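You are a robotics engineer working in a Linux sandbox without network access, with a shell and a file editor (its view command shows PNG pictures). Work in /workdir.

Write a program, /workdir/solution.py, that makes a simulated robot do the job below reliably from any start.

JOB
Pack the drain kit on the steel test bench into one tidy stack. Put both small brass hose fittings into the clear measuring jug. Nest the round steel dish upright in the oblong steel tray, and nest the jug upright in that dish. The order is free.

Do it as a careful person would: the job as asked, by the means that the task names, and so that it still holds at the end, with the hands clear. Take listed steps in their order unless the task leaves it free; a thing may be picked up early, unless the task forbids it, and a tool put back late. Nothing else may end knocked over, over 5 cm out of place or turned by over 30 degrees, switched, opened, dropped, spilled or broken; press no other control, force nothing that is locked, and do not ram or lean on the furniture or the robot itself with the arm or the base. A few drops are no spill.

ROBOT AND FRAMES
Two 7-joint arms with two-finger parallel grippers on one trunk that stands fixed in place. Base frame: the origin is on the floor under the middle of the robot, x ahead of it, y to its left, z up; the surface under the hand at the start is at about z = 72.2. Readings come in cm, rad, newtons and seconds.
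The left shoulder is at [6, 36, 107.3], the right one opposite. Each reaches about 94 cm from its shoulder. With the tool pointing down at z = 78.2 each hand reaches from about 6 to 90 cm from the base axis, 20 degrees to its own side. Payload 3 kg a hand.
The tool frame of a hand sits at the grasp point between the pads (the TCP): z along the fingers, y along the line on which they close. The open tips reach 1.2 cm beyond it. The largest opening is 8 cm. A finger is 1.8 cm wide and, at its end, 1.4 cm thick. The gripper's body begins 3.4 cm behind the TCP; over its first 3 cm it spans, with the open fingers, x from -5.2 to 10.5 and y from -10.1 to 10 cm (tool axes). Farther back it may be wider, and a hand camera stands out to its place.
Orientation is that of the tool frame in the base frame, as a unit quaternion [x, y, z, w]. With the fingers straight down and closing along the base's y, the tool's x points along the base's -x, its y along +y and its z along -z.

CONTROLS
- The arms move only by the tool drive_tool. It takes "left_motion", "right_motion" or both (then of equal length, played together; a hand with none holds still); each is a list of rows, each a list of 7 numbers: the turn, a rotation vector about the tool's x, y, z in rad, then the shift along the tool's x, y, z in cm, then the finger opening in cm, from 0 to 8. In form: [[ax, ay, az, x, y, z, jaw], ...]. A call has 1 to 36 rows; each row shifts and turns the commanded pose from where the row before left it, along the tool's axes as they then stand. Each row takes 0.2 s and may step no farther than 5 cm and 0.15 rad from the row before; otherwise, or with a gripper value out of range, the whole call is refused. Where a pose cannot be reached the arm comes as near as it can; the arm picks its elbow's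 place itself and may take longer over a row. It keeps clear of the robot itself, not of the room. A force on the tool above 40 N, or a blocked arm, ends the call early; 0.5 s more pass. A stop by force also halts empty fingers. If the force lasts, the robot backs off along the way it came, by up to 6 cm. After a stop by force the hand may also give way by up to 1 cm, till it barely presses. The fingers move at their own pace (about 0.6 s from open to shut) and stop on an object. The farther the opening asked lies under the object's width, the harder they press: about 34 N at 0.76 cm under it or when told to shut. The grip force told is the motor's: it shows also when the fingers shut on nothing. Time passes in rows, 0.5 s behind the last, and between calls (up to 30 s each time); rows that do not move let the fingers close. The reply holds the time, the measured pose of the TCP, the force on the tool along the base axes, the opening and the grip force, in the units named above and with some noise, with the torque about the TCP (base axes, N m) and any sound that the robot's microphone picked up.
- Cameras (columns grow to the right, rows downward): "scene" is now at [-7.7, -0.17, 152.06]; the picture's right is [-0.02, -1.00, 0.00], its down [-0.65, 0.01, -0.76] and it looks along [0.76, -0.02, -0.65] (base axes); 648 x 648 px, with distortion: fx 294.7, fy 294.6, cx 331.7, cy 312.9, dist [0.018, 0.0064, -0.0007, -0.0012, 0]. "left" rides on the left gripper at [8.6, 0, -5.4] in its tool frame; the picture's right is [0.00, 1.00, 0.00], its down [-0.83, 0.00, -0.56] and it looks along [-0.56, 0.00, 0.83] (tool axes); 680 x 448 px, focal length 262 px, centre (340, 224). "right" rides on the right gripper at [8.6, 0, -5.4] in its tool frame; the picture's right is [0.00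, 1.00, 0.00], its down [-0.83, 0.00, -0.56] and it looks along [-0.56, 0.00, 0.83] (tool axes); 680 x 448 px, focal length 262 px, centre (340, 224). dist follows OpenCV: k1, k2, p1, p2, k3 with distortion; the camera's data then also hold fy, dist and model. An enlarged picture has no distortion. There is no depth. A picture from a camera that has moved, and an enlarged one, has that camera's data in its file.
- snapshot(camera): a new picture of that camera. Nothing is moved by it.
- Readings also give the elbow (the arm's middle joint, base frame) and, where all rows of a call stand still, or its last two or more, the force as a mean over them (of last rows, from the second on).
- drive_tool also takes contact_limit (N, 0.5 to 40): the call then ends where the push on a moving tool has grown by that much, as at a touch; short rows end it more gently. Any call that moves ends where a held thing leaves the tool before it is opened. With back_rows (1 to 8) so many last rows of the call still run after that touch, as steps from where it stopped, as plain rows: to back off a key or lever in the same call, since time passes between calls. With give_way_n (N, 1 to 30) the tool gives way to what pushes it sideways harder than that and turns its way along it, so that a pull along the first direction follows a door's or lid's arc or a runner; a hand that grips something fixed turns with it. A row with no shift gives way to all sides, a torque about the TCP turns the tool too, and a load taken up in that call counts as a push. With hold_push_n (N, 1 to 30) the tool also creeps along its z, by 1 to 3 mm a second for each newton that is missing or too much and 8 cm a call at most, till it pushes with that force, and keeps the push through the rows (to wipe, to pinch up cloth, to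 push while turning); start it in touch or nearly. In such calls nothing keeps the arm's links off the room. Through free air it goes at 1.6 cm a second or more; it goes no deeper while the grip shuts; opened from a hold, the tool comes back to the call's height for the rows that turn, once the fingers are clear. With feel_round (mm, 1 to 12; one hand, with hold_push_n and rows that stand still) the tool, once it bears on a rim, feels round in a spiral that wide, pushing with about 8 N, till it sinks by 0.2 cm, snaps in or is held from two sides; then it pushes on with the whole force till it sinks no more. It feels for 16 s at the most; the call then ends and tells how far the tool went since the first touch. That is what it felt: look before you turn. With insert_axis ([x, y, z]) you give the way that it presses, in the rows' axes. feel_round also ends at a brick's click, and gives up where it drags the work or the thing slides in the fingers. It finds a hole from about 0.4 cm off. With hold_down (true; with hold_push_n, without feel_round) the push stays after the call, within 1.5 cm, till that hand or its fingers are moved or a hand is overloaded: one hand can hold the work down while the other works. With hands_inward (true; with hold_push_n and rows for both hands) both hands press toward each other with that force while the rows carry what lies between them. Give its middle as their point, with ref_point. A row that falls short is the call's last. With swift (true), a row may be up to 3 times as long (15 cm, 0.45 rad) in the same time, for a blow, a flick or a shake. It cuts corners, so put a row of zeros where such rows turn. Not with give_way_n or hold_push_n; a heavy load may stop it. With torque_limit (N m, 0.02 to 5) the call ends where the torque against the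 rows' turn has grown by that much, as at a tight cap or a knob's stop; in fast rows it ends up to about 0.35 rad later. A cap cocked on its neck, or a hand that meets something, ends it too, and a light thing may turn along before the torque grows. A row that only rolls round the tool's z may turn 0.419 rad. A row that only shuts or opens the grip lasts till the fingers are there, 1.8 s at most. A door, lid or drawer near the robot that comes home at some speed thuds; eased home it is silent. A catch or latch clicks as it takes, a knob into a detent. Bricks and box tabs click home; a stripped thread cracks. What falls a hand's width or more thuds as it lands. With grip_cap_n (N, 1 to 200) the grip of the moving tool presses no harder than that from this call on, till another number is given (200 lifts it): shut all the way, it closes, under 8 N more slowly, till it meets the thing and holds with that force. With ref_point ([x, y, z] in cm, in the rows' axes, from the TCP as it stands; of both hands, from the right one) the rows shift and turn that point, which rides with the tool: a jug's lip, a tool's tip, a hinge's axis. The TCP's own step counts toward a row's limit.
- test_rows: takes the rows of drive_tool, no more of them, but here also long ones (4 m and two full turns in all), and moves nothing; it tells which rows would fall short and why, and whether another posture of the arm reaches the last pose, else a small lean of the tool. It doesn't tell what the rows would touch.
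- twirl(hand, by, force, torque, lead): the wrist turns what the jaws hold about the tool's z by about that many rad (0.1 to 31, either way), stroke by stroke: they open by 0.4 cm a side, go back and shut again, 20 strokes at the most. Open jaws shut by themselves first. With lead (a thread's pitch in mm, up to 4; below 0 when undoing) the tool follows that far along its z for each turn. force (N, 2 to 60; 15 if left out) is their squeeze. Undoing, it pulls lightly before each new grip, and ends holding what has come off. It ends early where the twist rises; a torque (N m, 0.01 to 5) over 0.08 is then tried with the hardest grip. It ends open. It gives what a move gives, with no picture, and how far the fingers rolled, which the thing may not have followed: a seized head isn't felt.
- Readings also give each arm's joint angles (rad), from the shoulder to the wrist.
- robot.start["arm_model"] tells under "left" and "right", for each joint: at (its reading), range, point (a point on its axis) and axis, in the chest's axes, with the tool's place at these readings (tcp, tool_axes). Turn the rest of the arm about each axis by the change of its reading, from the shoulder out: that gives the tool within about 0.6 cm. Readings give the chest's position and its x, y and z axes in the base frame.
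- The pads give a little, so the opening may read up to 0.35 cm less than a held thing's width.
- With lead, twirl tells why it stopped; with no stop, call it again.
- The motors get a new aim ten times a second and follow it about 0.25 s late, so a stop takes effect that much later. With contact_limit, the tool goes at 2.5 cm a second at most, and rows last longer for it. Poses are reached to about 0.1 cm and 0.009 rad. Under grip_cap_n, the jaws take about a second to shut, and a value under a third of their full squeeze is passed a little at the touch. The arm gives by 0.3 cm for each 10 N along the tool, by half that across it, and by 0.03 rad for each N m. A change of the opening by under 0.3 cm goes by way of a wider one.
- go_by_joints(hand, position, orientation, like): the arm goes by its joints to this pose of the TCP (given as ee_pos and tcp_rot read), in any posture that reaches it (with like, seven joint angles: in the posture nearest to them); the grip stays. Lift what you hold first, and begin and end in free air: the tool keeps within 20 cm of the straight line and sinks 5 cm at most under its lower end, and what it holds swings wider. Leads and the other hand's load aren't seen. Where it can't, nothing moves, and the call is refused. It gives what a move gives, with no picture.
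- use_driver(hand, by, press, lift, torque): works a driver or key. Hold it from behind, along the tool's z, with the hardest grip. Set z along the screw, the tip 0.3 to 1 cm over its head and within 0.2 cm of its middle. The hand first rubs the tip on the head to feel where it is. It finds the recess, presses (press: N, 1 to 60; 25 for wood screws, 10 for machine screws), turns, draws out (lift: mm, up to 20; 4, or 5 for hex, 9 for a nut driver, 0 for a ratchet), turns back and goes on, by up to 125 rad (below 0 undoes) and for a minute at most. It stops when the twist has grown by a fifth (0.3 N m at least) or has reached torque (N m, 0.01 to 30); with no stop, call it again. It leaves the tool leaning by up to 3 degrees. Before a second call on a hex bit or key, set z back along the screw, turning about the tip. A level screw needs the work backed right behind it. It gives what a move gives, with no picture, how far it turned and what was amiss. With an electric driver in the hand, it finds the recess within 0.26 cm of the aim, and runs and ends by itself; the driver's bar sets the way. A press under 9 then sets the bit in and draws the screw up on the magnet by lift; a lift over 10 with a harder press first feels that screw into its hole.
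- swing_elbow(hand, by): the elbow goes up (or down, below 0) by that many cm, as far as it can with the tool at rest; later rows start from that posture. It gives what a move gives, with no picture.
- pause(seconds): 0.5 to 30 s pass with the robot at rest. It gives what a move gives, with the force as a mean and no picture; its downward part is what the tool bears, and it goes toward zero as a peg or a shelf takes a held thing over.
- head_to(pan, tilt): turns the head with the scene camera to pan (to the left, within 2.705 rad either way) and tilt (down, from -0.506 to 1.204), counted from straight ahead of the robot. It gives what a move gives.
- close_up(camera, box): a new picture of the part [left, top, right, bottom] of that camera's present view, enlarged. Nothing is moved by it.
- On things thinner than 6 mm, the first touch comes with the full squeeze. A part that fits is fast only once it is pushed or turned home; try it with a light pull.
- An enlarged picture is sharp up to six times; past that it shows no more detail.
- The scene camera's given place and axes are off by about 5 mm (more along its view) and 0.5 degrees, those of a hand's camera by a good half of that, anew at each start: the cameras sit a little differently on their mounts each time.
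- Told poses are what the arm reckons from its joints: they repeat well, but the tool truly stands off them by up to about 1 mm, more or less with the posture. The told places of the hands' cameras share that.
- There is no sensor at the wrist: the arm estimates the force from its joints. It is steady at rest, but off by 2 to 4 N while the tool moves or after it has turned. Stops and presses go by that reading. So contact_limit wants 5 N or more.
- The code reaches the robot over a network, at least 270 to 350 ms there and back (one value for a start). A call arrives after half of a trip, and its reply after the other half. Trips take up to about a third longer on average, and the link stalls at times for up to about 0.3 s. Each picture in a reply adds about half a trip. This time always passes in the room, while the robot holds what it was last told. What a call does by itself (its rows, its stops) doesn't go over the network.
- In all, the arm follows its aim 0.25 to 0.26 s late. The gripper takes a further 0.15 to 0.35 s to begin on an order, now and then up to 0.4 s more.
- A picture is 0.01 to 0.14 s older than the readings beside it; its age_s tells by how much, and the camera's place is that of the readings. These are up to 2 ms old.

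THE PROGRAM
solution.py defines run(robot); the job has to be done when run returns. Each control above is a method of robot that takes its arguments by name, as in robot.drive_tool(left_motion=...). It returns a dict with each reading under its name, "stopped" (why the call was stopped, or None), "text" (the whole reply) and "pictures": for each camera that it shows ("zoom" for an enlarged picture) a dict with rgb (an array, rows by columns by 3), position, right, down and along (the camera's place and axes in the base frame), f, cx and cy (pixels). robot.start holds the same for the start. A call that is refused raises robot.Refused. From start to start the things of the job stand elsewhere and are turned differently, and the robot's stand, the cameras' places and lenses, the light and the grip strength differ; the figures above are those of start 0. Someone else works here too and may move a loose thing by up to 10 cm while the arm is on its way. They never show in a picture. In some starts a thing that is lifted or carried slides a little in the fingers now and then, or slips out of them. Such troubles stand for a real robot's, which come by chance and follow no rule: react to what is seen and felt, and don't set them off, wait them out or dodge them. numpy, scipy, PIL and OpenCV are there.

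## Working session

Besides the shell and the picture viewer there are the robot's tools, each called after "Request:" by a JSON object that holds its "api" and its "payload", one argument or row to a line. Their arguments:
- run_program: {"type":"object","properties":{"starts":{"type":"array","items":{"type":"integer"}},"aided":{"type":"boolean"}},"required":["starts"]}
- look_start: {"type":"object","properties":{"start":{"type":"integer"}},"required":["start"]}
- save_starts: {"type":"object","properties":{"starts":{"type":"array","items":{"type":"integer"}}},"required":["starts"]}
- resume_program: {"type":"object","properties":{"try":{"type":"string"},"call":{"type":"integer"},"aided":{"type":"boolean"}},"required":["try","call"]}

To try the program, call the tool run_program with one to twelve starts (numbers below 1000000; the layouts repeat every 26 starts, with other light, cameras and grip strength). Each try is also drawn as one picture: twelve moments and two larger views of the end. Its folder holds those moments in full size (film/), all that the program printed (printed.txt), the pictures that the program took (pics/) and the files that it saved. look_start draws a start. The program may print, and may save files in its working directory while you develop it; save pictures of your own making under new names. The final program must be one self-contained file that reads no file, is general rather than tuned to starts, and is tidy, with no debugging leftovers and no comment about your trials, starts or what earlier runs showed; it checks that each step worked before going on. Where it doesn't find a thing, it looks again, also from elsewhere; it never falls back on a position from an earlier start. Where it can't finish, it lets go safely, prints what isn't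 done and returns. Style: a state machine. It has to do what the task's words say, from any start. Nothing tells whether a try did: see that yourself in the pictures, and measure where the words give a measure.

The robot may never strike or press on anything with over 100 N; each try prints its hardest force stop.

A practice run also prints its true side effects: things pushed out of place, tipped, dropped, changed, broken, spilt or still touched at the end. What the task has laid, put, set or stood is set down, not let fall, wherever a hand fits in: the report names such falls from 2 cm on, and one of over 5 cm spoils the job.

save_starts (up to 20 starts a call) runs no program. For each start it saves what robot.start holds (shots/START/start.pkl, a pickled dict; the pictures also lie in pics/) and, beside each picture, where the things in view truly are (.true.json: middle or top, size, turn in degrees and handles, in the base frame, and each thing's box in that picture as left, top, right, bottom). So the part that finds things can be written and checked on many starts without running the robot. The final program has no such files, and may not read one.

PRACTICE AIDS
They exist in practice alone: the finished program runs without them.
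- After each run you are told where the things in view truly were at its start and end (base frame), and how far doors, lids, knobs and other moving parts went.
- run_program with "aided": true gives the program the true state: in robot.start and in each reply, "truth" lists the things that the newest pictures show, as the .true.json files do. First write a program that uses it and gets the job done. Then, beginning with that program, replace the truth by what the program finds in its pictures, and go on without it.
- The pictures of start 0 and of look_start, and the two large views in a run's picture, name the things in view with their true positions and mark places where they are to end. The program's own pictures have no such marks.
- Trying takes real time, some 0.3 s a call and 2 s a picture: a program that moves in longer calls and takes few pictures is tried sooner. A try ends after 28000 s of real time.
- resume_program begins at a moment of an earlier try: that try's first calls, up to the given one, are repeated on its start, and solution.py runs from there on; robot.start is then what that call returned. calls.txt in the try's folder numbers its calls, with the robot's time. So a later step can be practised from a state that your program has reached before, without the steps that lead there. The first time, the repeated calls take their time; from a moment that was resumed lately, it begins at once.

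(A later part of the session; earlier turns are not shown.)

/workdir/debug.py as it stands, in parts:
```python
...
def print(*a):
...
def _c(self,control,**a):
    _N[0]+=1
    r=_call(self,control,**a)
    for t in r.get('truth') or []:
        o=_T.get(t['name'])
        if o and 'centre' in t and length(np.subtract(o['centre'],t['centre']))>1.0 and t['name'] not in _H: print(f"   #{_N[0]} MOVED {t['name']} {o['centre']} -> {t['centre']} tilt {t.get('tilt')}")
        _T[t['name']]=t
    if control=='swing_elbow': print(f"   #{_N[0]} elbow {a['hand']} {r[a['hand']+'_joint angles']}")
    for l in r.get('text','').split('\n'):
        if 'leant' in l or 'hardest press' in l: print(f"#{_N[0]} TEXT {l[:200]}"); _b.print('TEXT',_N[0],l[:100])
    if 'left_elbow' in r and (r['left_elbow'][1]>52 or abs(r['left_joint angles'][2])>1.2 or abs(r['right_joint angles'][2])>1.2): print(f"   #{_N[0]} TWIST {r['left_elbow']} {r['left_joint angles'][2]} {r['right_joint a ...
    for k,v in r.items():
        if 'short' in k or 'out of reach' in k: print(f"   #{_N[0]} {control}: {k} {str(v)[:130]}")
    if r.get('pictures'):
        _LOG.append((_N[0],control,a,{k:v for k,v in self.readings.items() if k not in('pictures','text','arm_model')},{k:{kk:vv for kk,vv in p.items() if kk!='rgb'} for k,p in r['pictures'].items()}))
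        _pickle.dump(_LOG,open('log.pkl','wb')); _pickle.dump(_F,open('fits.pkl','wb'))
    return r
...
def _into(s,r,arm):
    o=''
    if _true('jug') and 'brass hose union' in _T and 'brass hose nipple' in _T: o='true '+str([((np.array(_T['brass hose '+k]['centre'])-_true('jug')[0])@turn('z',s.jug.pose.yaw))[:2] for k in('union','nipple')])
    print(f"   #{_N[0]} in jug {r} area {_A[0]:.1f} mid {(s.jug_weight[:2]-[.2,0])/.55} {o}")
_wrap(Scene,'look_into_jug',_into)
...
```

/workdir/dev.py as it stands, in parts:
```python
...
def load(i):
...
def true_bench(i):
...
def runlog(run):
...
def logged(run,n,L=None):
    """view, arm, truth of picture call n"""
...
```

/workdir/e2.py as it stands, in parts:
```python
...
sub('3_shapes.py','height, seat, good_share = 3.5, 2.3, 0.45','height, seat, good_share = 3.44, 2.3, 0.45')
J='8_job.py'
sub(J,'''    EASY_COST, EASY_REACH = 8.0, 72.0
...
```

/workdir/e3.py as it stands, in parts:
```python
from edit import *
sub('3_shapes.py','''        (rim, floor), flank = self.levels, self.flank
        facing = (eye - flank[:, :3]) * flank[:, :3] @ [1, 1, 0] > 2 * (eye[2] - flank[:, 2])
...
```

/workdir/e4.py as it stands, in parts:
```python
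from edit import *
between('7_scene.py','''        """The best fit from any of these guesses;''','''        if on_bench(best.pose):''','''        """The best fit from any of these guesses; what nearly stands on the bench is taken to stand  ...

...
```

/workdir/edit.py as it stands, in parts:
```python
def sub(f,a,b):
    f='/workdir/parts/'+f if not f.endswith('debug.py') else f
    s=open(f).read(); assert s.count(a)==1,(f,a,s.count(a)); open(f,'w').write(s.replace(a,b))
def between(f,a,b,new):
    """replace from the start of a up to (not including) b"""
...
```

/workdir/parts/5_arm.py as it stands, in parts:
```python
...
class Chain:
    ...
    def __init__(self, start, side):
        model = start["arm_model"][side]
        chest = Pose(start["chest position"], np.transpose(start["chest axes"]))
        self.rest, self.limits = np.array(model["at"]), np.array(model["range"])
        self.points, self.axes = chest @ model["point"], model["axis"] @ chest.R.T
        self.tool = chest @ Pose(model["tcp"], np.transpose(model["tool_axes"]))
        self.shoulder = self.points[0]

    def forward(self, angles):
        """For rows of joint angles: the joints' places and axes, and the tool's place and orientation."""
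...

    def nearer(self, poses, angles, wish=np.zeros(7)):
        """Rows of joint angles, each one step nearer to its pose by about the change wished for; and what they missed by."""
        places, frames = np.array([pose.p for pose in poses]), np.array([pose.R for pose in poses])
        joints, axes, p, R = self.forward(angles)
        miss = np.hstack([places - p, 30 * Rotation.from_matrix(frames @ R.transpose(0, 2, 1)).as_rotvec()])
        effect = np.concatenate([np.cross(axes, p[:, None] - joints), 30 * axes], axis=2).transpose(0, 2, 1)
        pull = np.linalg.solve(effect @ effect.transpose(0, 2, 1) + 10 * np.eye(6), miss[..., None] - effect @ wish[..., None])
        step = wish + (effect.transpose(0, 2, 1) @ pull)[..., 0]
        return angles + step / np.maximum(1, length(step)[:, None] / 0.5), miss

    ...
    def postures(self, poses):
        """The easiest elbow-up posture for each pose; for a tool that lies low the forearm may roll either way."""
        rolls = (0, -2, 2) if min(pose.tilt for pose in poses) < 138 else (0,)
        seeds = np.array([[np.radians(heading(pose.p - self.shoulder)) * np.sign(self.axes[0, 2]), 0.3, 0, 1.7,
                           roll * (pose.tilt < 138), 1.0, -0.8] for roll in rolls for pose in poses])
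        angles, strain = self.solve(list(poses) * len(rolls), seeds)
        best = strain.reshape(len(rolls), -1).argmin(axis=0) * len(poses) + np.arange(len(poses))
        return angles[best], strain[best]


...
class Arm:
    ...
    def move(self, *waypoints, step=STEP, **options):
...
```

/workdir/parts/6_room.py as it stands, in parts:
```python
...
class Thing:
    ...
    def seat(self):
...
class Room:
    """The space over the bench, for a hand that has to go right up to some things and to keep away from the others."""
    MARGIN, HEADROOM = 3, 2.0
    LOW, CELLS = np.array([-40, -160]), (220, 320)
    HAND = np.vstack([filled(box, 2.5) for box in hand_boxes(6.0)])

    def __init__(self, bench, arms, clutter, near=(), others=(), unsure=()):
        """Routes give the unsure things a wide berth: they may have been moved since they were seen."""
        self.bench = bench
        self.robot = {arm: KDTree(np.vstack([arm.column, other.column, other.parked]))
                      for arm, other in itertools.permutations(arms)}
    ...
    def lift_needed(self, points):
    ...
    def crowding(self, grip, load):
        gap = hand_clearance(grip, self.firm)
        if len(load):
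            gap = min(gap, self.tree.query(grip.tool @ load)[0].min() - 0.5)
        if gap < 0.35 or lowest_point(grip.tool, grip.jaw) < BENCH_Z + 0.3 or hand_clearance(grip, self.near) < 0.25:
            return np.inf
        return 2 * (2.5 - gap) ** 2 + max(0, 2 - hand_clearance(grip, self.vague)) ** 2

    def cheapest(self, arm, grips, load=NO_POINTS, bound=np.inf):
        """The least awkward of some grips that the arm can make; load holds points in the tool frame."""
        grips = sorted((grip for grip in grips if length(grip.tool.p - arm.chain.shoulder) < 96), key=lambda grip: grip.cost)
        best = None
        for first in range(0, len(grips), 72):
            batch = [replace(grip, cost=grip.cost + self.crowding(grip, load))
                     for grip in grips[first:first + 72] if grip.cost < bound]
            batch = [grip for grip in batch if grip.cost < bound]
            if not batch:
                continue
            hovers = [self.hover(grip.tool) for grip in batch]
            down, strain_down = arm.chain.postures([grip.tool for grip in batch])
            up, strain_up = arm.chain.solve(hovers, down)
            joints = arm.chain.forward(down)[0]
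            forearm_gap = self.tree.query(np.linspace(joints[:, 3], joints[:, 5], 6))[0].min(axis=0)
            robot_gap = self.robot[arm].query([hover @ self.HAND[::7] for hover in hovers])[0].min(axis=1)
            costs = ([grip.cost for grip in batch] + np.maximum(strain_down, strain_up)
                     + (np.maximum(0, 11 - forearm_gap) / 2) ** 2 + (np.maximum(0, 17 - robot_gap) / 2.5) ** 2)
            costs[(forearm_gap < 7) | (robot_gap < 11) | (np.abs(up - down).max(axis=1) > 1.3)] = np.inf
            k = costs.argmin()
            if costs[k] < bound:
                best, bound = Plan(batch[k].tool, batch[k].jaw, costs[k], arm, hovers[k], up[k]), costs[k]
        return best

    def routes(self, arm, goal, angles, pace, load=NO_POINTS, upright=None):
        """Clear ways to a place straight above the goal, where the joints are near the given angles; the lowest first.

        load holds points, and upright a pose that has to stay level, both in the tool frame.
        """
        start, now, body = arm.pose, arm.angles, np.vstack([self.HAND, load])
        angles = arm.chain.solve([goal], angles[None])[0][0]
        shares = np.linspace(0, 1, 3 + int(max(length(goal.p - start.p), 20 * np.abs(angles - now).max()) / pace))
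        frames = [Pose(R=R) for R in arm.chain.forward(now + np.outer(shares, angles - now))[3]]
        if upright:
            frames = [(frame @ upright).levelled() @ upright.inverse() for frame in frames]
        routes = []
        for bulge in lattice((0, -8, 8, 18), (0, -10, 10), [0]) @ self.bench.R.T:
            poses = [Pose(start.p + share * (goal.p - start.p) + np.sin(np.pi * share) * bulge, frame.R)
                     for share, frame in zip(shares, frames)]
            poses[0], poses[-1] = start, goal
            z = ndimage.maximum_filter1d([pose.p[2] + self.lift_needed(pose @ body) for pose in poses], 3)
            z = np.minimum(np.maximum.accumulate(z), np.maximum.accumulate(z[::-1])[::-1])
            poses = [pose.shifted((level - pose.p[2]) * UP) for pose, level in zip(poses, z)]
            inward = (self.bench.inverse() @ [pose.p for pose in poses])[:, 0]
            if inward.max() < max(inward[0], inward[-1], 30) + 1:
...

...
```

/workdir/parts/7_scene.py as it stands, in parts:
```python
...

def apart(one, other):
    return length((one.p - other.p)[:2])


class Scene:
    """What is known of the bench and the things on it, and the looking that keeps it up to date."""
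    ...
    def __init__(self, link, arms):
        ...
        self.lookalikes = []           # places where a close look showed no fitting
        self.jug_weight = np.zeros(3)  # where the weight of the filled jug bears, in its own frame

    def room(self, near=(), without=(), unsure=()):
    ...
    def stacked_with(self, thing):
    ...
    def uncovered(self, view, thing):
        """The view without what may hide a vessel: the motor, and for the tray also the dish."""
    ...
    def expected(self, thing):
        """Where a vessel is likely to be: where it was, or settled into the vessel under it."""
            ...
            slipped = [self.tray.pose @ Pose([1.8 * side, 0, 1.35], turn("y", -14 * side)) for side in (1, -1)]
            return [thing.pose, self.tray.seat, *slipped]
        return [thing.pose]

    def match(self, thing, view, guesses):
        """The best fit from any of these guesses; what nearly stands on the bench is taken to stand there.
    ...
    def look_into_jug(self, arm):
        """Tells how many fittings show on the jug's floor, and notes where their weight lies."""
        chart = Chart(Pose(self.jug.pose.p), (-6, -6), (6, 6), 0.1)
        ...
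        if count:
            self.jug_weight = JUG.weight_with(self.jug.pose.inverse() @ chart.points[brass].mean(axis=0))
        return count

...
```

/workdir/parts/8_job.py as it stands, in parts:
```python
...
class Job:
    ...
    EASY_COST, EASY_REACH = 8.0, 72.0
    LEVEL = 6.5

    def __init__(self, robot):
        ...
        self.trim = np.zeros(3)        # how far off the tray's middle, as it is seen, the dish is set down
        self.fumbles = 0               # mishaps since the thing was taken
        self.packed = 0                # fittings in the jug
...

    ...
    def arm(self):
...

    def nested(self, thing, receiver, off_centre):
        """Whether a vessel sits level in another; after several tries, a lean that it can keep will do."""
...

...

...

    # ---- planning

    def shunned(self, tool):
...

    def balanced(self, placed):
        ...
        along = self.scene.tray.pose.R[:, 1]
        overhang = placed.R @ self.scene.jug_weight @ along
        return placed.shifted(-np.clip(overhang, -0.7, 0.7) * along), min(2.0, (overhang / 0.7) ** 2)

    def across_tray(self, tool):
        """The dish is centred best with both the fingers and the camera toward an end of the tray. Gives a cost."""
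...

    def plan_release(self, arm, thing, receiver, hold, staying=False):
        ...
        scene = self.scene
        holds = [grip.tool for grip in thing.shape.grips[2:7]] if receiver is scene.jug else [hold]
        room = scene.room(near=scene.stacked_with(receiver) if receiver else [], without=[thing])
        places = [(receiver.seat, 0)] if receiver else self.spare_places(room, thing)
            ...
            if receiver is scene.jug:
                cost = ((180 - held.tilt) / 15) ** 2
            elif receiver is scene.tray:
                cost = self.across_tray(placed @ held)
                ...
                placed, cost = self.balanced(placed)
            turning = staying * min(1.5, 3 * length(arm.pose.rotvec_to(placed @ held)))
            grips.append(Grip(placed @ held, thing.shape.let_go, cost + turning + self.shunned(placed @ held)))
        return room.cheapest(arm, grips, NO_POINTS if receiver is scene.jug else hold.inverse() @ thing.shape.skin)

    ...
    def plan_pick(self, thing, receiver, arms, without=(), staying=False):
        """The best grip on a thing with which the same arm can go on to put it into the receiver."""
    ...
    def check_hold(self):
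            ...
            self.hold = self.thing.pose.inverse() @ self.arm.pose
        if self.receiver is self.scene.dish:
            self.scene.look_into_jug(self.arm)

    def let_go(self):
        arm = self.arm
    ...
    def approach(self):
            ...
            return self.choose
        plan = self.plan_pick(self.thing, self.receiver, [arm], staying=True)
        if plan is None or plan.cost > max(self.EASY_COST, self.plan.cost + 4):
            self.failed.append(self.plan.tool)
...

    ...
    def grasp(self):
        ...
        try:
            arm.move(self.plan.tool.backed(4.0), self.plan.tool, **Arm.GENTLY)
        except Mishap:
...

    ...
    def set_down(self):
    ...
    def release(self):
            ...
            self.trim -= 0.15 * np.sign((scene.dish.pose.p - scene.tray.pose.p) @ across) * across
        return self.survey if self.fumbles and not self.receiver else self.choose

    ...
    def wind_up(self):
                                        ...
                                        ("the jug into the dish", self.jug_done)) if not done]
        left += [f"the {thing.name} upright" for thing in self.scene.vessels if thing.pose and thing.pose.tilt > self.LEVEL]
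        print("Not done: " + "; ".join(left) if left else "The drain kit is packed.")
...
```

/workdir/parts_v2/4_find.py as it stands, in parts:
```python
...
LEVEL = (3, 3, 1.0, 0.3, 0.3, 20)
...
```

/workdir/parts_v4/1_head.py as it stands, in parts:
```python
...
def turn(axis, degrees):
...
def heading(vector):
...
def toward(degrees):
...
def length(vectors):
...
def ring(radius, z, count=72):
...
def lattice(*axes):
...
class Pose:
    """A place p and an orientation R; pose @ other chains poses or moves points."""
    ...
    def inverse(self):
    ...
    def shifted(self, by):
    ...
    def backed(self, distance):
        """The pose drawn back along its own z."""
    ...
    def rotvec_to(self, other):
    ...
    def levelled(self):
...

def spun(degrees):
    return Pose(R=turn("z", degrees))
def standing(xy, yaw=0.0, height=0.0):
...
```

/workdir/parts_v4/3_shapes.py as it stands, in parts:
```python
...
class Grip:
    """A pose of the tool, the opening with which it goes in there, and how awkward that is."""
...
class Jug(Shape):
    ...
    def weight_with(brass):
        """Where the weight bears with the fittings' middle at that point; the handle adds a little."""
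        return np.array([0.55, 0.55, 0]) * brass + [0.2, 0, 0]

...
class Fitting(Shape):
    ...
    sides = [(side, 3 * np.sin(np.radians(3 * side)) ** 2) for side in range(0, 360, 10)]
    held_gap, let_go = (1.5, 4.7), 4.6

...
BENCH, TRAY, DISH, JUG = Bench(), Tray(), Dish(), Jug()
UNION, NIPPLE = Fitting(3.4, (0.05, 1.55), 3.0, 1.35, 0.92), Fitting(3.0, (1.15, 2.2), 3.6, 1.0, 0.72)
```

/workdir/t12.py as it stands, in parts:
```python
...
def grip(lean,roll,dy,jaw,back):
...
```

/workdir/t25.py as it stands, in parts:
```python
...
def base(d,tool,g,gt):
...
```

View /workdir/v/a.png

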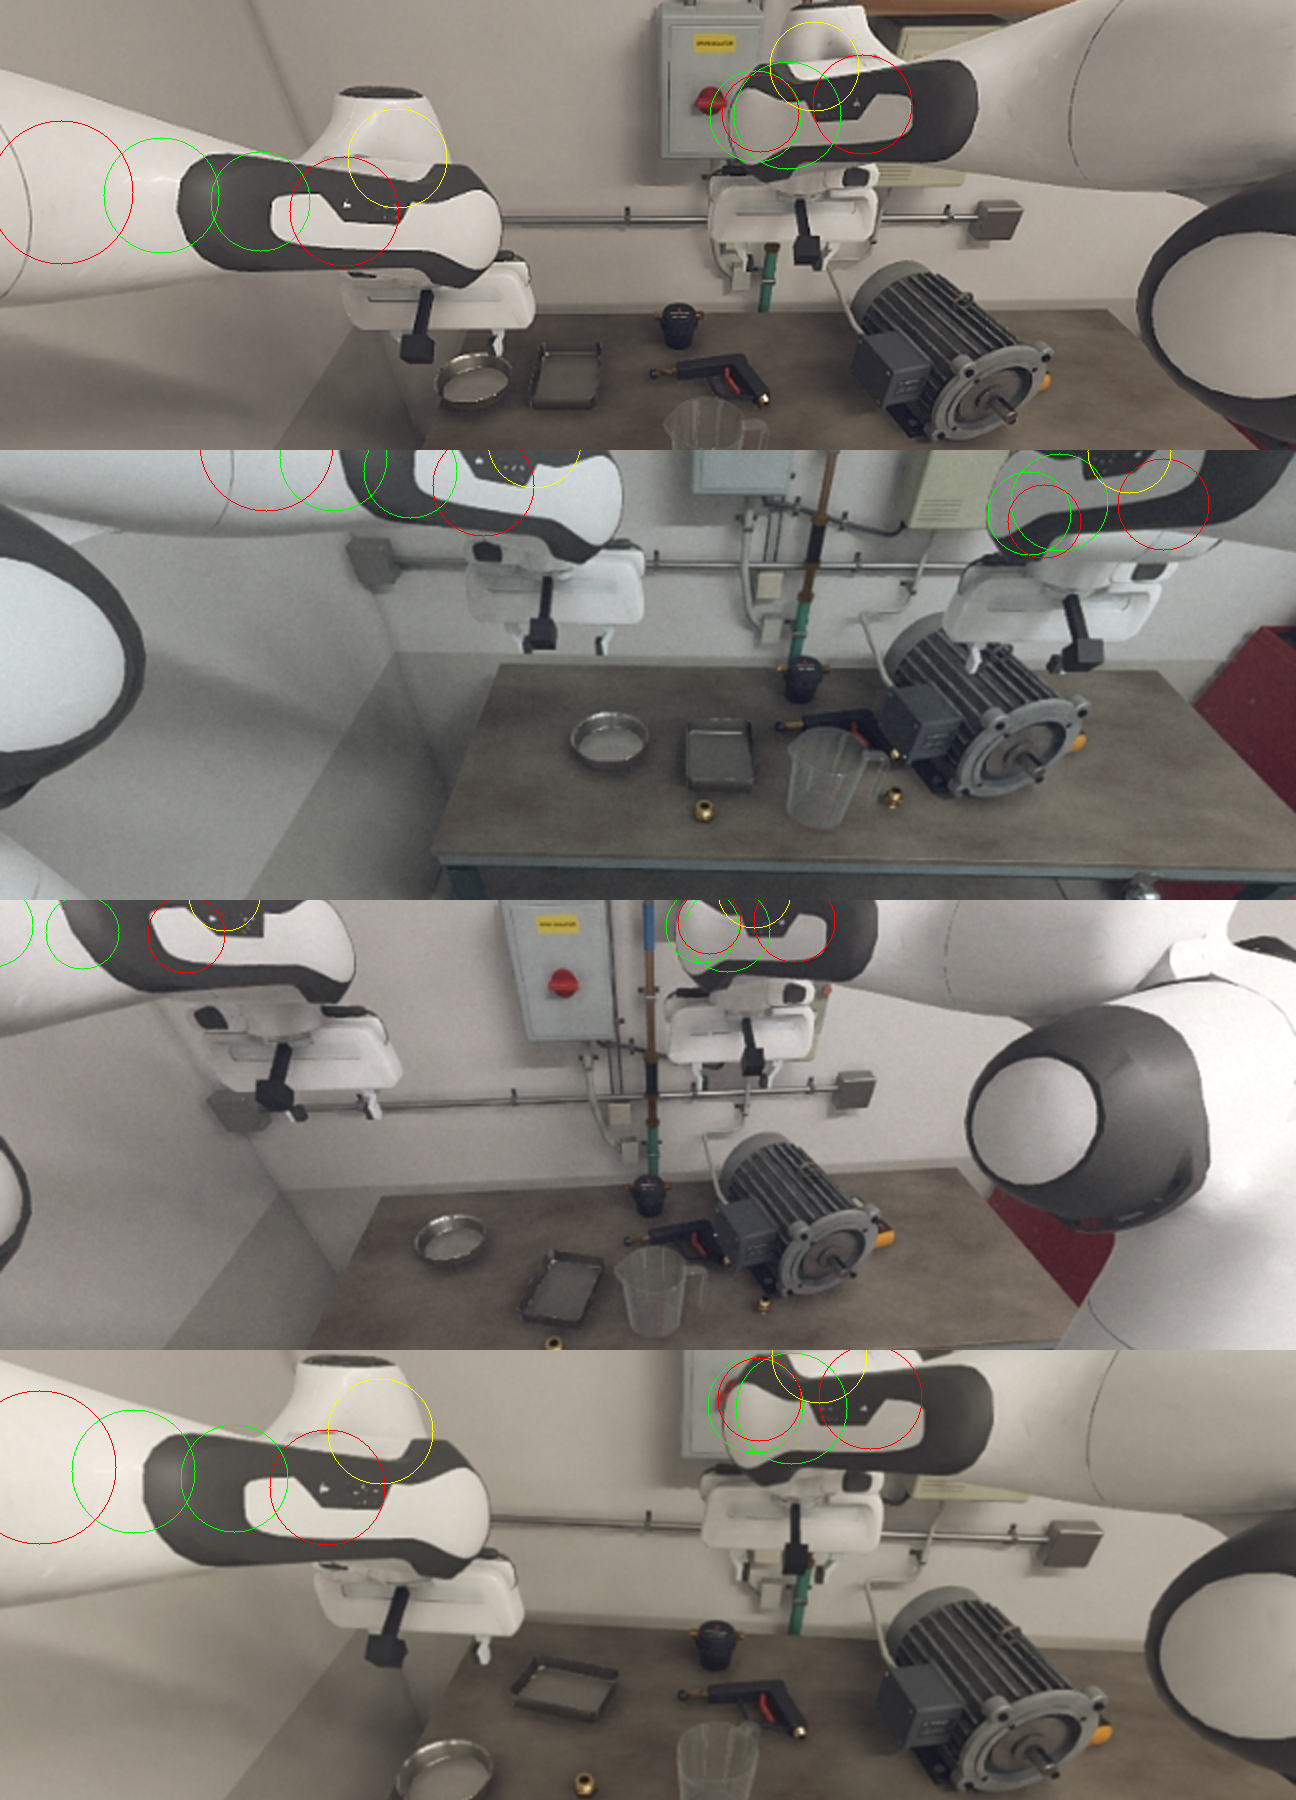

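```bash
cd /workdir && python - <<'E'
from edit import *
sub('5_arm.py','''        self.shoulder = self.points[0]
''','''        self.shoulder, self.mirror = self.points[0], np.sign(self.axes[0, 2])
''')
sub('5_arm.py','''self.shoulder)) * np.sign(self.axes[0, 2]), 0.3''','''self.shoulder)) * self.mirror, 0.3''')
sub('5_arm.py','''    def nearer(self''','''    def forearm(self, angles):
        """For rows of joint angles: points along the core of the forearm, which bends out to the side at the wrist."""
        joints, axes, _, _ = self.forward(angles)
        elbow, wrist, housing = joints[:, 3], joints[:, 5], joints[:, 5] + 8 * self.mirror * axes[:, 5]
        return np.stack([*np.linspace(elbow, wrist, 6), (3 * housing + elbow) / 4, housing], axis=1)

    def nearer(self''')
sub('6_room.py','''            joints = arm.chain.forward(down)[0]
            forearm_gap = self.tree.query(np.linspace(joints[:, 3], joints[:, 5], 6))[0].min(axis=0)
''','''            forearm_gap = self.tree.query(np.hstack([arm.chain.forearm(down), arm.chain.forearm(up)]))[0].min(axis=1)
''')
sub('6_room.py','(np.maximum(0, 11 - forearm_gap) / 2) ** 2','(np.maximum(0, 12 - forearm_gap) / 2) ** 2')
sub('6_room.py','(forearm_gap < 7)','(forearm_gap < 8)')
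sub('6_room.py','''        return 2 * (2.5 - gap) ** 2 + max''','''        return 2 * (2.5 - gap) ** 2 + 25 * max(0, 1.3 - gap) ** 2 + max''')
between('6_room.py','        frames = [Pose(R=R) for R in arm.chain','            z = np.minimum(np.maximum.acc','''        postures = now + np.outer(shares, angles - now)
        _, _, tips, frames = arm.chain.forward(postures)
        wrists = (arm.chain.forearm(postures)[:, 4:, None] + ring(3, -5, 4)).reshape(len(shares), -1, 3) - tips[:, None]
        frames = [Pose(R=R) for R in frames]
        if upright:
            frames = [(frame @ upright).levelled() @ upright.inverse() for frame in frames]
        spans = np.minimum(np.linspace(apart(start, arm.base), apart(goal, arm.base), len(shares)), self.ROUND_SHOULDER)
        routes = []
        for bulge in lattice((0, -8, 8, 18), (0, -10, 10), [0]) @ self.bench.R.T:
            places = np.linspace(start.p, goal.p, len(shares)) + np.outer(np.sin(np.pi * shares), bulge)
            outward = (places - arm.base.p) * [1, 1, 0]
            places += outward * np.maximum(0, spans / length(outward) - 1)[:, None]
            poses = [start, *(Pose(place, frame.R) for place, frame in zip(places[1:-1], frames[1:-1])), goal]
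            z = ndimage.maximum_filter1d([pose.p[2] + self.lift_needed(np.vstack([pose @ body, pose.p + wrist]))
                                          for pose, wrist in zip(poses, wrists)], 3)
''')
sub('6_room.py','MARGIN, HEADROOM = 3, 2.0','MARGIN, HEADROOM, ROUND_SHOULDER = 3, 2.0, 35.0')
sub('7_scene.py','''def apart(one, other):
    return length((one.p - other.p)[:2])


''','')
sub('1_head.py','''def spun(degrees):''','''def apart(one, other):
    return length((one.p - other.p)[:2])


def spun(degrees):''')
sub('8_job.py','''arm.move(self.plan.tool.backed(4.0), self.plan.tool, **Arm.GENTLY)''','''arm.move(self.plan.tool.backed(4.0), self.plan.tool, step=0.3, contact_limit=12)''')
sub('debug.py',"if 'leant' in l or 'hardest press' in l:","if 'leant' in l:")
sub('debug.py',"if 'short' in k or 'out of reach' in k:","if ('short' in k or 'out of reach' in k) and control!='swing_elbow':")
E
cat > t58.py <<'E'
from dev import *
import os,re
rows=[]
for run in sorted(os.listdir('runs')):
    if run<'028' or not os.path.exists(f'runs/{run}/dbg.txt') or run[:3] in('032','033'): continue
    L=runlog(run); txt=open(f'runs/{run}/dbg.txt').read()
    # truth accumulated
    acc={}; T={}
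    for n,e in L.items():
        for t in e[3].get('truth',[]): acc[t['name']]=t
        T[n]=dict(acc)
    for m in re.finditer(r'#(\d+) in jug \d area [\d.]+ mid \[([^\]]*)\][^\n]*\n   #\d+ confirm dish[^\n]*truetilt (\d+)[^\n]*\n#\d+ t\d+ set_down[^\n]*\n   touch[^\n]*\n#\d+ t\d+ release[^\n]*\n(?:   #\d+ MOVED[^\n]*\n)*   #(\d+) confirm dish',txt):
        th=T[int(m[4])]; th2=T[min(k for k in T if k>int(m[4]))] if any(k>int(m[4]) for k in T) else th
        tr=th['drip tray']; F=Pose(tr['top'],turn('z',tr['yaw'])); d=np.array(th['steel parts dish']['centre']); tilt=th['steel parts dish']['tilt']
        loc=lambda p: (np.array(p)-d)@F.R
        j=loc(th['jug']['top']); u=loc(th['brass hose union']['centre']); nn=loc(th['brass hose nipple']['centre']); hy=(toward(th['jug']['yaw'])@F.R)
        lean=(d-np.array(th['parts dish']['top']))@F.R if 'parts dish' in th else np.zeros(3)
        est=np.array(list(map(float,m[2].split())))
        print(f"{run:13s} {m[4]:>4} before {m[3]} tilt {tilt:2d} | jug y {j[1]:5.2f} union {u[1]:5.2f} z{u[2]:4.1f} nipple {nn[1]:5.2f} z{nn[2]:4.1f} handle {hy[1]:5.2f} | dish {F.inverse()@d}")
        rows.append((tilt,j[1],u[1],nn[1],hy[1]))
E
python t58.py
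```

```text
028_start10     95 before 1 tilt  0 | jug y  0.13 union  0.65 z 1.2 nipple -0.79 z 1.2 handle -0.26 | dish [0.05 0.63 4.  ]
028_start11    119 before 1 tilt  1 | jug y  0.29 union  0.38 z 1.2 nipple  0.45 z 4.4 handle  1.00 | dish [ 0.1  -0.03  4.  ]
028_start23    118 before 1 tilt  1 | jug y -0.16 union -0.30 z 1.2 nipple -0.47 z 4.0 handle  0.24 | dish [-0.11  0.17  4.  ]
028_start3     123 before 1 tilt  1 | jug y  0.08 union  0.33 z 1.2 nipple  0.73 z 1.5 handle -0.91 | dish [-0.17 -0.32  4.  ]
028_start5     103 before 0 tilt  1 | jug y -0.25 union  0.53 z 1.2 nipple  0.55 z 4.3 handle -0.39 | dish [-0.04 -0.22  4.  ]
028_start6     134 before 2 tilt  2 | jug y  0.14 union -2.31 z 1.2 nipple  2.64 z 1.3 handle  0.68 | dish [ 0.28 -0.29  4.  ]
028_start8      93 before 0 tilt  0 | jug y -0.36 union -1.15 z 1.2 nipple  2.32 z 1.2 handle -0.17 | dish [-0.07 -0.07  4.  ]
028_start9     117 before 1 tilt  1 | jug y  0.14 union -0.19 z 1.2 nipple  1.28 z 1.5 handle -0.97 | dish [0.15 0.24 4.  ]
029_start2     215 before 1 tilt  1 | jug y  0.18 union  1.17 z 1.2 nipple -0.72 z 1.4 handle -0.83 | dish [0. 0. 4.]
029_start24    207 before 0 tilt  0 | jug y -0.53 union -0.96 z 1.2 nipple  1.54 z 1.3 handle  0.80 | dish [0.07 0.12 4.  ]
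030_start12    114 before 1 tilt  1 | jug y -0.45 union -0.28 z 3.4 nipple -0.28 z 1.5 handle  0.77 | dish [-0.1  -0.02  4.  ]
030_start13    206 before 14 tilt 14 | jug y  1.13 union  0.58 z 1.1 nipple  2.45 z 0.7 handle -0.28 | dish [ 1.33 -0.74  3.  ]
030_start14    101 before 0 tilt  0 | jug y  0.19 union -0.18 z 1.4 nipple  0.55 z 1.5 handle -0.09 | dish [0. 0. 4.]
030_start15     98 before 0 tilt  0 | jug y  0.09 union -0.21 z 3.4 nipple -0.11 z 1.5 handle -0.53 | dish [0.  0.1 4. ]
030_start17     98 before 1 tilt  0 | jug y -0.06 union -0.28 z 1.2 nipple  0.35 z 4.4 handle  0.50 | dish [0. 0. 4.]
030_start18    108 before 1 tilt  0 | jug y -0.18 union  0.47 z 3.4 nipple  0.74 z 1.4 handle -0.64 | dish [0.04 0.09 4.  ]
030_start19    101 before 1 tilt  0 | jug y -0.13 union  0.03 z 1.2 nipple  0.51 z 4.5 handle  0.36 | dish [0. 0. 4.]
030_start20    100 before 0 tilt  0 | jug y -0.13 union -0.05 z 3.4 nipple -0.05 z 1.5 handle -0.74 | dish [0. 0. 4.]
030_start21    110 before 0 tilt  0 | jug y -0.29 union  0.03 z 1.4 nipple -0.44 z 1.2 handle  0.47 | dish [0.05 0.19 4.  ]
030_start22    136 before 0 tilt  5 | jug y -0.20 union -0.80 z 1.3 nipple  1.80 z 1.5 handle  0.98 | dish [0.  0.2 4. ]
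030_start25    103 before 0 tilt  0 | jug y -0.30 union -0.38 z 1.2 nipple  2.61 z 1.5 handle -0.97 | dish [0. 0. 4.]
031_start13    102 before 1 tilt  0 | jug y -0.01 union  0.06 z 1.2 nipple -0.37 z 4.5 handle  0.44 | dish [0.01 0.1  4.  ]
031_start26    223 before 0 tilt  1 | jug y  0.50 union -0.92 z 1.3 nipple  2.31 z 1.5 handle -0.99 | dish [0. 0. 4.]
031_start27    151 before 1 tilt  2 | jug y  0.10 union  0.30 z 1.2 nipple -2.30 z 1.5 handle -0.52 | dish [-0.1  0.   4. ]
031_start28    117 before 1 tilt  0 | jug y  0.67 union  1.13 z 1.2 nipple -2.07 z 1.2 handle -0.95 | dish [-0.11  0.09  4.  ]
031_start29    267 before 1 tilt  0 | jug y  0.22 union -0.23 z 1.4 nipple 10.08 z-2.7 handle  0.05 | dish [-0.01  0.1   4.  ]
031_start30    125 before 1 tilt  0 | jug y -0.01 union -0.07 z 1.2 nipple  1.42 z 1.2 handle -0.87 | dish [0. 0. 4.]
031_start31    102 before 0 tilt  0 | jug y  0.15 union  0.74 z 1.2 nipple -1.49 z 1.7 handle  0.68 | dish [0. 0. 4.]
031_start32    199 before 1 tilt  0 | jug y  0.49 union  1.21 z 1.2 nipple -1.73 z 1.4 handle  0.52 | dish [-0.   -0.14  4.  ]
031_start33    103 before 0 tilt  0 | jug y  0.07 union  1.63 z 1.2 nipple -2.28 z 1.4 handle -0.67 | dish [-0.1   0.02  4.  ]
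031_start34    127 before 0 tilt  1 | jug y  0.20 union  0.56 z 1.2 nipple -2.85 z 1.5 handle  0.93 | dish [-0.14 -0.15  4.  ]
031_start35    115 before 0 tilt  0 | jug y -0.08 union -0.08 z 1.2 nipple  0.59 z 4.2 handle -0.50 | dish [0. 0. 4.]
031_start36    107 before 0 tilt  7 | jug y  0.05 union  0.99 z 1.1 nipple  1.85 z 3.9 handle  1.00 | dish [-0.01  0.22  4.  ]
031_start36    184 before 0 tilt  0 | jug y  0.46 union -0.73 z 1.2 nipple -1.31 z 4.1 handle  0.36 | dish [0.04 0.09 4.  ]
034_start26    360 before 0 tilt  0 | jug y -0.10 union  0.20 z 1.2 nipple 78.25 z-75.1 handle -0.52 | dish [0. 0. 4.]
034_start27    146 before 1 tilt  0 | jug y -0.20 union -0.30 z 1.2 nipple  2.60 z 1.2 handle -0.97 | dish [0.  0.1 4. ]
034_start29    166 before 1 tilt  1 | jug y -0.19 union -0.74 z 1.2 nipple  0.84 z 1.4 handle -0.12 | dish [0.1  0.01 4.  ]
034_start37    113 before 1 tilt  0 | jug y -0.25 union -0.22 z 1.2 nipple -0.31 z 1.3 handle  0.98 | dish [ 0.1  -0.03  4.  ]
034_start38    114 before 1 tilt  1 | jug y -0.30 union  0.57 z 1.2 nipple -1.50 z 1.2 handle  0.63 | dish [-0.13  0.18  4.  ]
034_start39    160 before 1 tilt  7 | jug y  0.40 union  1.03 z 1.3 nipple -2.58 z 1.2 handle -0.86 | dish [ 0.1  -0.01  4.  ]
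034_start39    188 before 7 tilt  7 | jug y  0.30 union  0.93 z 1.3 nipple -2.68 z 1.2 handle -0.87 | dish [ 0.1  -0.01  4.  ]
034_start39    263 before 1 tilt  8 | jug y -0.20 union  1.05 z 1.4 nipple -2.78 z 1.1 handle -0.98 | dish [ 0.09 -0.11  4.  ]
034_start39    365 before 1 tilt  7 | jug y -0.52 union  1.27 z 1.4 nipple -2.32 z 1.2 handle -0.99 | dish [-0.01 -0.1   4.  ]
034_start40    100 before 0 tilt  0 | jug y -0.03 union -0.29 z 3.4 nipple -0.32 z 1.4 handle -0.39 | dish [-0.06  0.13  4.  ]
034_start41    115 before 1 tilt  1 | jug y -0.01 union -0.21 z 3.4 nipple -0.21 z 1.5 handle -0.54 | dish [0.  0.1 4. ]
034_start42    100 before 0 tilt  6 | jug y  0.27 union -1.67 z 1.1 nipple -1.86 z 3.8 handle  1.00 | dish [-0.04 -0.14  4.  ]
034_start42    158 before 6 tilt  7 | jug y  0.10 union -1.85 z 1.0 nipple -2.03 z 3.8 handle  1.00 | dish [-0.04 -0.14  4.  ]
034_start42    232 before 1 tilt  8 | jug y  0.22 union -1.90 z 1.0 nipple -2.08 z 3.7 handle  1.00 | dish [ 0.05 -0.09  4.  ]
034_start42    306 before 0 tilt  5 | jug y  0.18 union -1.92 z 1.0 nipple -1.97 z 3.8 handle  1.00 | dish [ 0.05 -0.09  4.  ]
034_start43    115 before 0 tilt  0 | jug y -0.15 union -0.56 z 1.2 nipple -0.15 z 4.4 handle  0.63 | dish [-0.04 -0.09  4.  ]
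034_start44    111 before 0 tilt  1 | jug y -0.09 union  1.42 z 1.4 nipple -1.56 z 1.4 handle -0.47 | dish [0.04 0.09 4.  ]
```

```bash
cd /workdir && cat >> t58.py <<'E'
R=np.array([r for r in rows if abs(r[3])<5 and r[0]<12]); y=R[:,0]>=4
res=[]
for b,c,d in lattice(np.arange(.1,.5,.025),np.arange(.1,.5,.025),np.arange(0,.7,.05)):
    w=np.abs(R[:,1:]@[1-b-c,b,c,d])
    best=min((np.sum(np.log1p(np.exp(np.where(y,-1,1)*(w-t)/(0.15*t)))),t) for t in np.arange(.3,1.2,.05))
    res.append((*best,b,c,d))
res.sort(); print(np.array(res[:8])); _,t,b,c,d=res[0]; w=R[:,1:]@[1-b-c,b,c,d]; k=np.argsort(-abs(w))[:20]; print(np.c_[w[k],R[k,0]].T)
E
python t58.py | tail -11; grep -h -A3 'in jug [12]' runs/03[014]*/dbg.txt | grep 'in jug' | sed 's/array//g' | awk 'NR%1==0' | head -60 | cut -c1-130
```

```text
034_start44    111 before 0 tilt  1 | jug y -0.09 union  1.42 z 1.4 nipple -1.56 z 1.4 handle -0.47 | dish [0.04 0.09 4.  ]
[[5.69 0.85 0.4  0.42 0.4 ]
 [5.69 0.8  0.4  0.4  0.4 ]
 [5.73 0.85 0.42 0.42 0.4 ]
 [5.74 0.8  0.37 0.4  0.35]
 [5.74 0.8  0.37 0.4  0.4 ]
 [5.75 0.85 0.42 0.42 0.45]
 [5.77 0.9  0.4  0.45 0.4 ]
 [5.77 0.85 0.37 0.42 0.4 ]]
[[ 1.59 -1.2  -1.19 -1.19 -1.17 -1.06 -1.05 -1.01 -0.97 -0.96  0.8   0.8  -0.68 -0.62 -0.58 -0.57  0.56  0.52  0.5   0.49]
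 [ 7.    8.    8.    7.    5.    7.    2.    6.    7.    7.    5.    1.    0.    0.    1.    0.    0.    0.    0.    2.  ]]
   #42 in jug 1 area 8.0 mid [0.11 0.06] true [([-19.  ,   9.15]), ([0.29, 0.07])]
   #62 in jug 2 area 13.3 mid [1.12 0.36] true [([0.39, 0.08]), ([0.29, 0.06])]
   #93 in jug 2 area 20.7 mid [2.3  1.11] true [([0.38, 0.15]), ([0.3 , 0.04])]
   #97 in jug 2 area 17.6 mid [2.51 1.21] true [([0.28, 0.03]), ([0.28, 0.03])]
   #28 in jug 1 area 11.1 mid [-0.38 -0.23] true [([-0.33, -0.26]), ([-22.49,   3.17])]
   #48 in jug 2 area 17.6 mid [-1.27  0.2 ] true [([ 0.25, -0.34]), ([-3.02,  0.74])]
   #194 in jug 2 area 23.9 mid [-1.85 -0.07] true [([ 0.26, -0.25]), ([-3.12,  0.72])]
   #198 in jug 2 area 22.5 mid [-1.81 -0.17] true [([ 0.25, -0.34]), ([-3.05,  0.55])]
   #28 in jug 1 area 7.9 mid [-0.02  0.1 ] true [([-27.87,  23.67]), ([ 0.09, -0.05])]
   #48 in jug 2 area 16.8 mid [ 1.61 -0.31] true [([ 2.86, -0.07]), ([-0.85,  0.31])]
   #81 in jug 2 area 15.8 mid [ 1.78 -0.13] true [([ 2.66, -0.36]), ([-0.94,  0.4 ])]
   #85 in jug 2 area 15.9 mid [ 1.79 -0.17] true [([ 2.7 , -0.49]), ([-1.03,  0.39])]
   #28 in jug 1 area 7.8 mid [ 0.1  -0.19] true [([-15.23,   3.36]), ([ 0.2, -0.2])]
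   #48 in jug 2 area 12.8 mid [0.89 0.14] true [([ 0.2 , -0.11]), ([ 0.19, -0.21])]
   #79 in jug 2 area 18.3 mid [2.18 0.85] true [([ 0.17, -0.22]), ([ 0.07, -0.21])]
   #83 in jug 2 area 17.5 mid [2.3  0.95] true [([ 0.21, -0.24]), ([ 0.17, -0.15])]
   #28 in jug 1 area 10.8 mid [-0.09  0.26] true [([-0.07,  0.21]), ([ 22.52, -26.33])]
   #46 in jug 1 area 12.1 mid [-0.21  0.44] true [([-0.07,  0.21]), ([ 0.08, -0.35])]
   #79 in jug 2 area 15.4 mid [1.56 0.68] true [([-0.06,  0.36]), ([ 0.06, -0.21])]
   #83 in jug 2 area 17.7 mid [1.69 0.6 ] true [([-0.09,  0.3 ]), ([ 0.19, -0.4 ])]
   #28 in jug 1 area 8.1 mid [ 0.1  -0.07] true [([-15.42,  -0.22]), ([ 0.2 , -0.11])]
   #48 in jug 2 area 13.3 mid [ 0.57 -0.05] true [([0.01, 0.2 ]), ([ 0.1 , -0.01])]
   #91 in jug 1 area 12.3 mid [2.62 2.38] true [([1.35, 1.62]), ([1.2 , 1.95])]
   #95 in jug 1 area 12.1 mid [2.57 2.49] true [([1.11, 1.55]), ([1.06, 1.95])]
   #28 in jug 1 area 9.9 mid [-0.03 -0.29] true [([-0.1 , -0.09]), ([ 8.56, 40.82])]
   #47 in jug 1 area 11.5 mid [ 0.17 -0.49] true [([ 0.1 , -0.01]), ([0.03, 0.5 ])]
   #81 in jug 2 area 14.5 mid [ 2.02 -0.59] true [([ 0.2, -0. ]), ([0.1, 0.5])]
   #87 in jug 1 area 11.6 mid [ 1.67 -0.53] true [([0.22, 0.02]), ([0.04, 0.5 ])]
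   #28 in jug 1 area 7.9 mid [-0.14  0.14] true [([11.79, 25.12]), ([-0.19,  0.06])]
   #48 in jug 2 area 12.9 mid [-0.27 -0.79] true [([-0.12, -0.07]), ([-0.19,  0.05])]
   #81 in jug 1 area 7.0 mid [-0.96 -0.84] true [([-0.13, -0.06]), ([-0.19,  0.06])]
   #85 in jug 2 area 18.6 mid [-2.07 -1.36] true [([-0.08,  0.06]), ([-0.16,  0.11])]
   #40 in jug 1 area 8.0 mid [-0.09  0.2 ] true [([26.93,  5.56]), ([-0.1,  0.1])]
   #60 in jug 2 area 14.9 mid [-2.27 -1.07] true [([-2.54, -1.79]), ([-0.98, -0.53])]
   #91 in jug 2 area 14.6 mid [-2.5  -1.48] true [([-2.38, -1.73]), ([-0.9 , -0.41])]
   #95 in jug 2 area 16.4 mid [-2.31 -1.55] true [([-2.37, -1.64]), ([-0.94, -0.35])]
   #41 in jug 1 area 11.0 mid [-0.16  0.05] true [([-0.1 ,  0.01]), ([-27.59,  -2.69])]
   #84 in jug 2 area 19.9 mid [ 0.81 -1.12] true [([-0.65, -0.43]), ([ 2.28, -1.98])]
   #118 in jug 1 area 10.3 mid [ 0.46 -0.97] true [([-0.61, -0.38]), ([ 2.35, -1.86])]
   #122 in jug 2 area 19.0 mid [-0.04 -0.7 ] true [([-0.65, -0.33]), ([ 2.21, -1.91])]
   #28 in jug 1 area 11.5 mid [0.17 0.14] true [([0.06, 0.22]), ([18.6 , 12.42])]
   #49 in jug 2 area 18.3 mid [-1.03  0.95] true [([0.18, 0.13]), ([-2.43,  2.06])]
   #83 in jug 1 area 9.7 mid [-0.72  0.8 ] true [([0.08, 0.12]), ([-2.54,  1.93])]
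   #87 in jug 1 area 9.0 mid [-0.55  0.44] true [([0.2, 0.1]), ([-2.63,  1.65])]
   #28 in jug 1 area 11.1 mid [-0.1  -0.19] true [([-0.11, -0.09]), ([-22.47,   3.27])]
   #48 in jug 2 area 12.8 mid [ 0.12 -0.23] true [([-0.13, -0.18]), ([-0.38,  0.16])]
   #82 in jug 2 area 21.6 mid [-1.96 -0.92] true [([-0.22, -0.17]), ([-0.48,  0.16])]
   #86 in jug 2 area 16.3 mid [-1.98 -1.05] true [([-0.25, -0.2 ]), ([-0.48,  0.15])]
   #28 in jug 1 area 9.9 mid [-0.18  0.05] true [([-0.09,  0.11]), ([38.03, -2.77])]
   #151 in jug 2 area 18.8 mid [-1.19  0.36] true [([ 0.6 , -0.21]), ([-2.8 ,  1.28])]
   #205 in jug 2 area 12.8 mid [ 0.29 -1.07] true [([ 1.3 , -1.55]), ([-1.49,  1.08])]
   #210 in jug 2 area 14.4 mid [ 0.89 -1.2 ] true [([ 1.13, -1.54]), ([-1.6 ,  1.22])]
   #28 in jug 1 area 10.8 mid [-0.44  0.25] true [([-0.48,  0.33]), ([14.29,  1.23])]
   #78 in jug 1 area 10.0 mid [-0.4   0.45] true [([-0.48,  0.37]), ([-35.3 ,  29.12])]
   #96 in jug 2 area 16.3 mid [-0.2   1.32] true [([-0.29, -0.13]), ([-0.28,  3.05])]
   #132 in jug 1 area 10.3 mid [ 0.16 -0.34] true [([-0.36, -0.04]), ([-0.27,  3.01])]
   #136 in jug 1 area 10.6 mid [ 0.16 -0.25] true [([-0.36,  0.01]), ([-0.26,  3.04])]
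   #42 in jug 1 area 11.3 mid [0.4  0.17] true [([0.3 , 0.11]), ([ 0.42, 29.92])]
   #64 in jug 2 area 18.1 mid [ 1.19 -0.17] true [([-0.49, -0.15]), ([2.89, 0.21])]
   #98 in jug 2 area 19.4 mid [ 0.38 -0.54] true [([-0.58, -0.34]), ([2.8 , 0.07])]
```

```bash
cd /workdir && python - <<'E'
from edit import *
sub('3_shapes.py','''        """Where the weight bears with the fittings' middle at that point; the handle adds a little."""
        return np.array([0.55, 0.55, 0]) * brass + [0.2, 0, 0]''','''        """Where the weight bears with the fittings' middle at that point; the handle adds to it."""
        return 0.8 * brass + [0.4, 0, 0]''')
sub('3_shapes.py','held_gap, let_go = (1.5, 4.7), 4.6','held_gap, let_go = (1.5, 4.7), 4.2')
sub('7_scene.py','''        self.jug_weight = np.zeros(3)  # where the weight of the filled jug bears, in its own frame
''','''        self.load = np.zeros(3)        # the middle of the fittings in the jug, in its frame
''')
sub('7_scene.py','''and notes where their weight lies."""''','''and notes where they lie."""''')
sub('7_scene.py','''            self.jug_weight = JUG.weight_with(self.jug.pose.inverse() @ chart.points[brass].mean(axis=0))''',
'''            self.load = self.jug.pose.levelled().inverse() @ chart.points[brass].mean(axis=0)''')
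sub('7_scene.py','''            return [thing.pose, self.tray.seat, *slipped]''','''            return [thing.pose, *slipped, *(self.tray.seat @ Pose(R=turn("x", rocked)) for rocked in (0, -7, 7))]''')
sub('8_job.py','    LEVEL = 6.5\n','    LEVEL, UPRIGHT, STEADY = 4.5, 10.0, 17.0\n')
between('8_job.py','    def nested(self','    # ---- planning','''    def nested(self, thing, receiver, off_centre, lean):
        """Whether a vessel sits in another with less than that lean; after many tries, any that it can keep will do."""
        lean, sunk = (lean, 1.0) if self.stackings < 7 else (self.STEADY, 1.8)
        return bool(thing.pose and receiver.pose and thing.pose.tilt < lean and apart(thing.pose, receiver.pose) < off_centre
                    and abs(thing.pose.height - receiver.seat.height) < sunk)

    @property
    def dish_done(self):
        return self.nested(self.scene.dish, self.scene.tray, 2.5, self.UPRIGHT)

    @property
    def jug_done(self):
        return self.nested(self.scene.jug, self.scene.dish, 2.0, self.LEVEL if self.stackings < 4 else self.UPRIGHT)

''')
sub('8_job.py','thing.pose.tilt > self.LEVEL]','thing.pose.tilt > self.UPRIGHT]')
between('8_job.py','        overhang = placed.R','    def across_tray','''        overhang = placed.R @ (JUG.weight_with(self.scene.load) + self.heavy_side) @ along
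        return placed.shifted(-np.clip(overhang, -0.9, 0.9) * along), min(2.0, (overhang / 0.7) ** 2)

    def beside(self, placed):
        """A fitting is let go off the jug's middle, and the second clear of the first. Gives a cost."""
        gap = apart(placed, self.scene.jug.pose @ Pose(self.scene.load))
        return bool(self.packed) * min(3.0, 6 * max(0, 3.2 - gap))

''')
between('8_job.py','        holds = [grip.tool for grip in thing.shape.grips[2:7]]','        room = scene.room(near=scene.stacked_with(receiver)','''        holds = [hold]
        if receiver is scene.jug:
            holds = [grip.tool.shifted([0, aside, 0]) for grip in thing.shape.grips[2:7] for aside in (-1.6, 1.6)]
''')
sub('8_job.py','''                cost = ((180 - held.tilt) / 15) ** 2
''','''                cost = ((180 - held.tilt) / 15) ** 2 + self.beside(placed @ held)
''')
sub('8_job.py','''            turning = staying * min(1.5, 3 * length(arm.pose.rotvec_to(placed @ held)))
            grips.append(Grip(placed @ held, thing.shape.let_go, cost + turning + self.shunned(placed @ held)))''',
'''            tool = placed @ held
            change = staying * (min(1.5, 3 * length(arm.pose.rotvec_to(tool))) + min(0.5, apart(arm.pose, tool) / 6))
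            grips.append(Grip(tool, thing.shape.let_go, cost + change + self.shunned(tool)))''')
sub('8_job.py','''        if self.receiver is self.scene.dish:
            self.scene.look_into_jug(self.arm)

''','''
''')
sub('8_job.py','''        plan = self.plan_pick(self.thing, self.receiver, [arm], staying=True)
''','''        if self.receiver is self.scene.dish and apart(arm.pose, self.thing.pose) < 10:
            self.scene.look_into_jug(arm)
        plan = self.plan_pick(self.thing, self.receiver, [arm], staying=True)
''')
sub('8_job.py','''        return self.survey if self.fumbles and not''','''        if self.receiver is scene.dish and scene.jug.pose.tilt > self.LEVEL:
            self.heavy_side += 0.5 * toward(heading(scene.jug.pose.R[:, 2]) - scene.jug.pose.yaw)
        return self.survey if self.fumbles and not''')
sub('8_job.py','''        self.fumbles = 0               #''','''        self.heavy_side = np.zeros(3)  # how far the jug's weight has turned out to lie off where it seems to, in its frame
        self.fumbles = 0               #''')
sub('debug.py',"mid {(s.jug_weight[:2]-[.2,0])/.55}","mid {s.load[:2]}")
E
cat > t59.py <<'E'
from dev import *
import re
for run,ns in[('034_start39',(160,188,263,365)),('034_start42',(100,158,232,306)),('031_start36',(107,184)),('030_start22',(136,)),('034_start44',(111,)),('034_start43',(115,))]:
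    L=runlog(run); acc={}; T={}
    for n,e in L.items():
        for t in e[3].get('truth',[]): acc[t['name']]=t
        T[n]=dict(acc)
    for n in ns:
        v,arm,_=logged(run,n,L); th=T[n]; sc=Scene(arm.link,[]); sc.bench=true_bench(int(run.split('start')[1]))
        sc.tray.pose=standing(th['drip tray']['top'],th['drip tray']['yaw']); sc.dish.pose=sc.tray.seat
        t=time.time(); m=sc.match(sc.dish,sc.uncovered(v,sc.dish),sc.expected(sc.dish)); d=th['steel parts dish']
        print(run,n,'sh %.2f tilt %.1f true %d'%(m.share,m.pose.tilt,d['tilt']),m.pose@[0,0,2.1]-d['centre'],'%.1fs'%(time.time()-t))
E
python t59.py; python -c "
from dev import *
print(UNION.grips[4].tool.R, UNION.grips[4].tool.p)"
```

```text
034_start39 160 sh 0.71 tilt 6.2 true 7 [-0.1  -0.05  0.07] 0.8s
034_start39 188 sh 0.71 tilt 7.2 true 7 [-0.16 -0.07  0.04] 0.8s
034_start39 263 sh 0.69 tilt 8.0 true 8 [-0.11 -0.07  0.09] 0.9s
034_start39 365 sh 0.79 tilt 7.1 true 7 [-0.15  0.07  0.09] 0.9s
034_start42 100 sh 0.69 tilt 6.7 true 6 [-0.32 -0.18  0.05] 0.8s
034_start42 158 sh 0.70 tilt 7.0 true 7 [-0.31 -0.22  0.05] 0.7s
034_start42 232 sh 0.70 tilt 7.7 true 8 [-0.26 -0.22  0.08] 0.8s
034_start42 306 sh 0.75 tilt 6.2 true 5 [-0.29 -0.26  0.02] 0.8s
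031_start36 107 sh 0.68 tilt 7.2 true 7 [ 0.12  0.1  -0.04] 0.8s
031_start36 184 sh 0.76 tilt 0.6 true 0 [ 0.01  0.07 -0.02] 0.8s
030_start22 136 sh 0.72 tilt 5.4 true 5 [ 0.06 -0.02  0.02] 0.8s
034_start44 111 sh 0.76 tilt 0.2 true 1 [-0.07 -0.2  -0.05] 0.7s
034_start43 115 sh 0.72 tilt 0.0 true 0 [-0.08  0.15 -0.04] 0.7s
[[-0. -1.  0.]
 [-1.  0.  0.]
 [ 0.  0. -1.]] [0.  0.  1.8]
```

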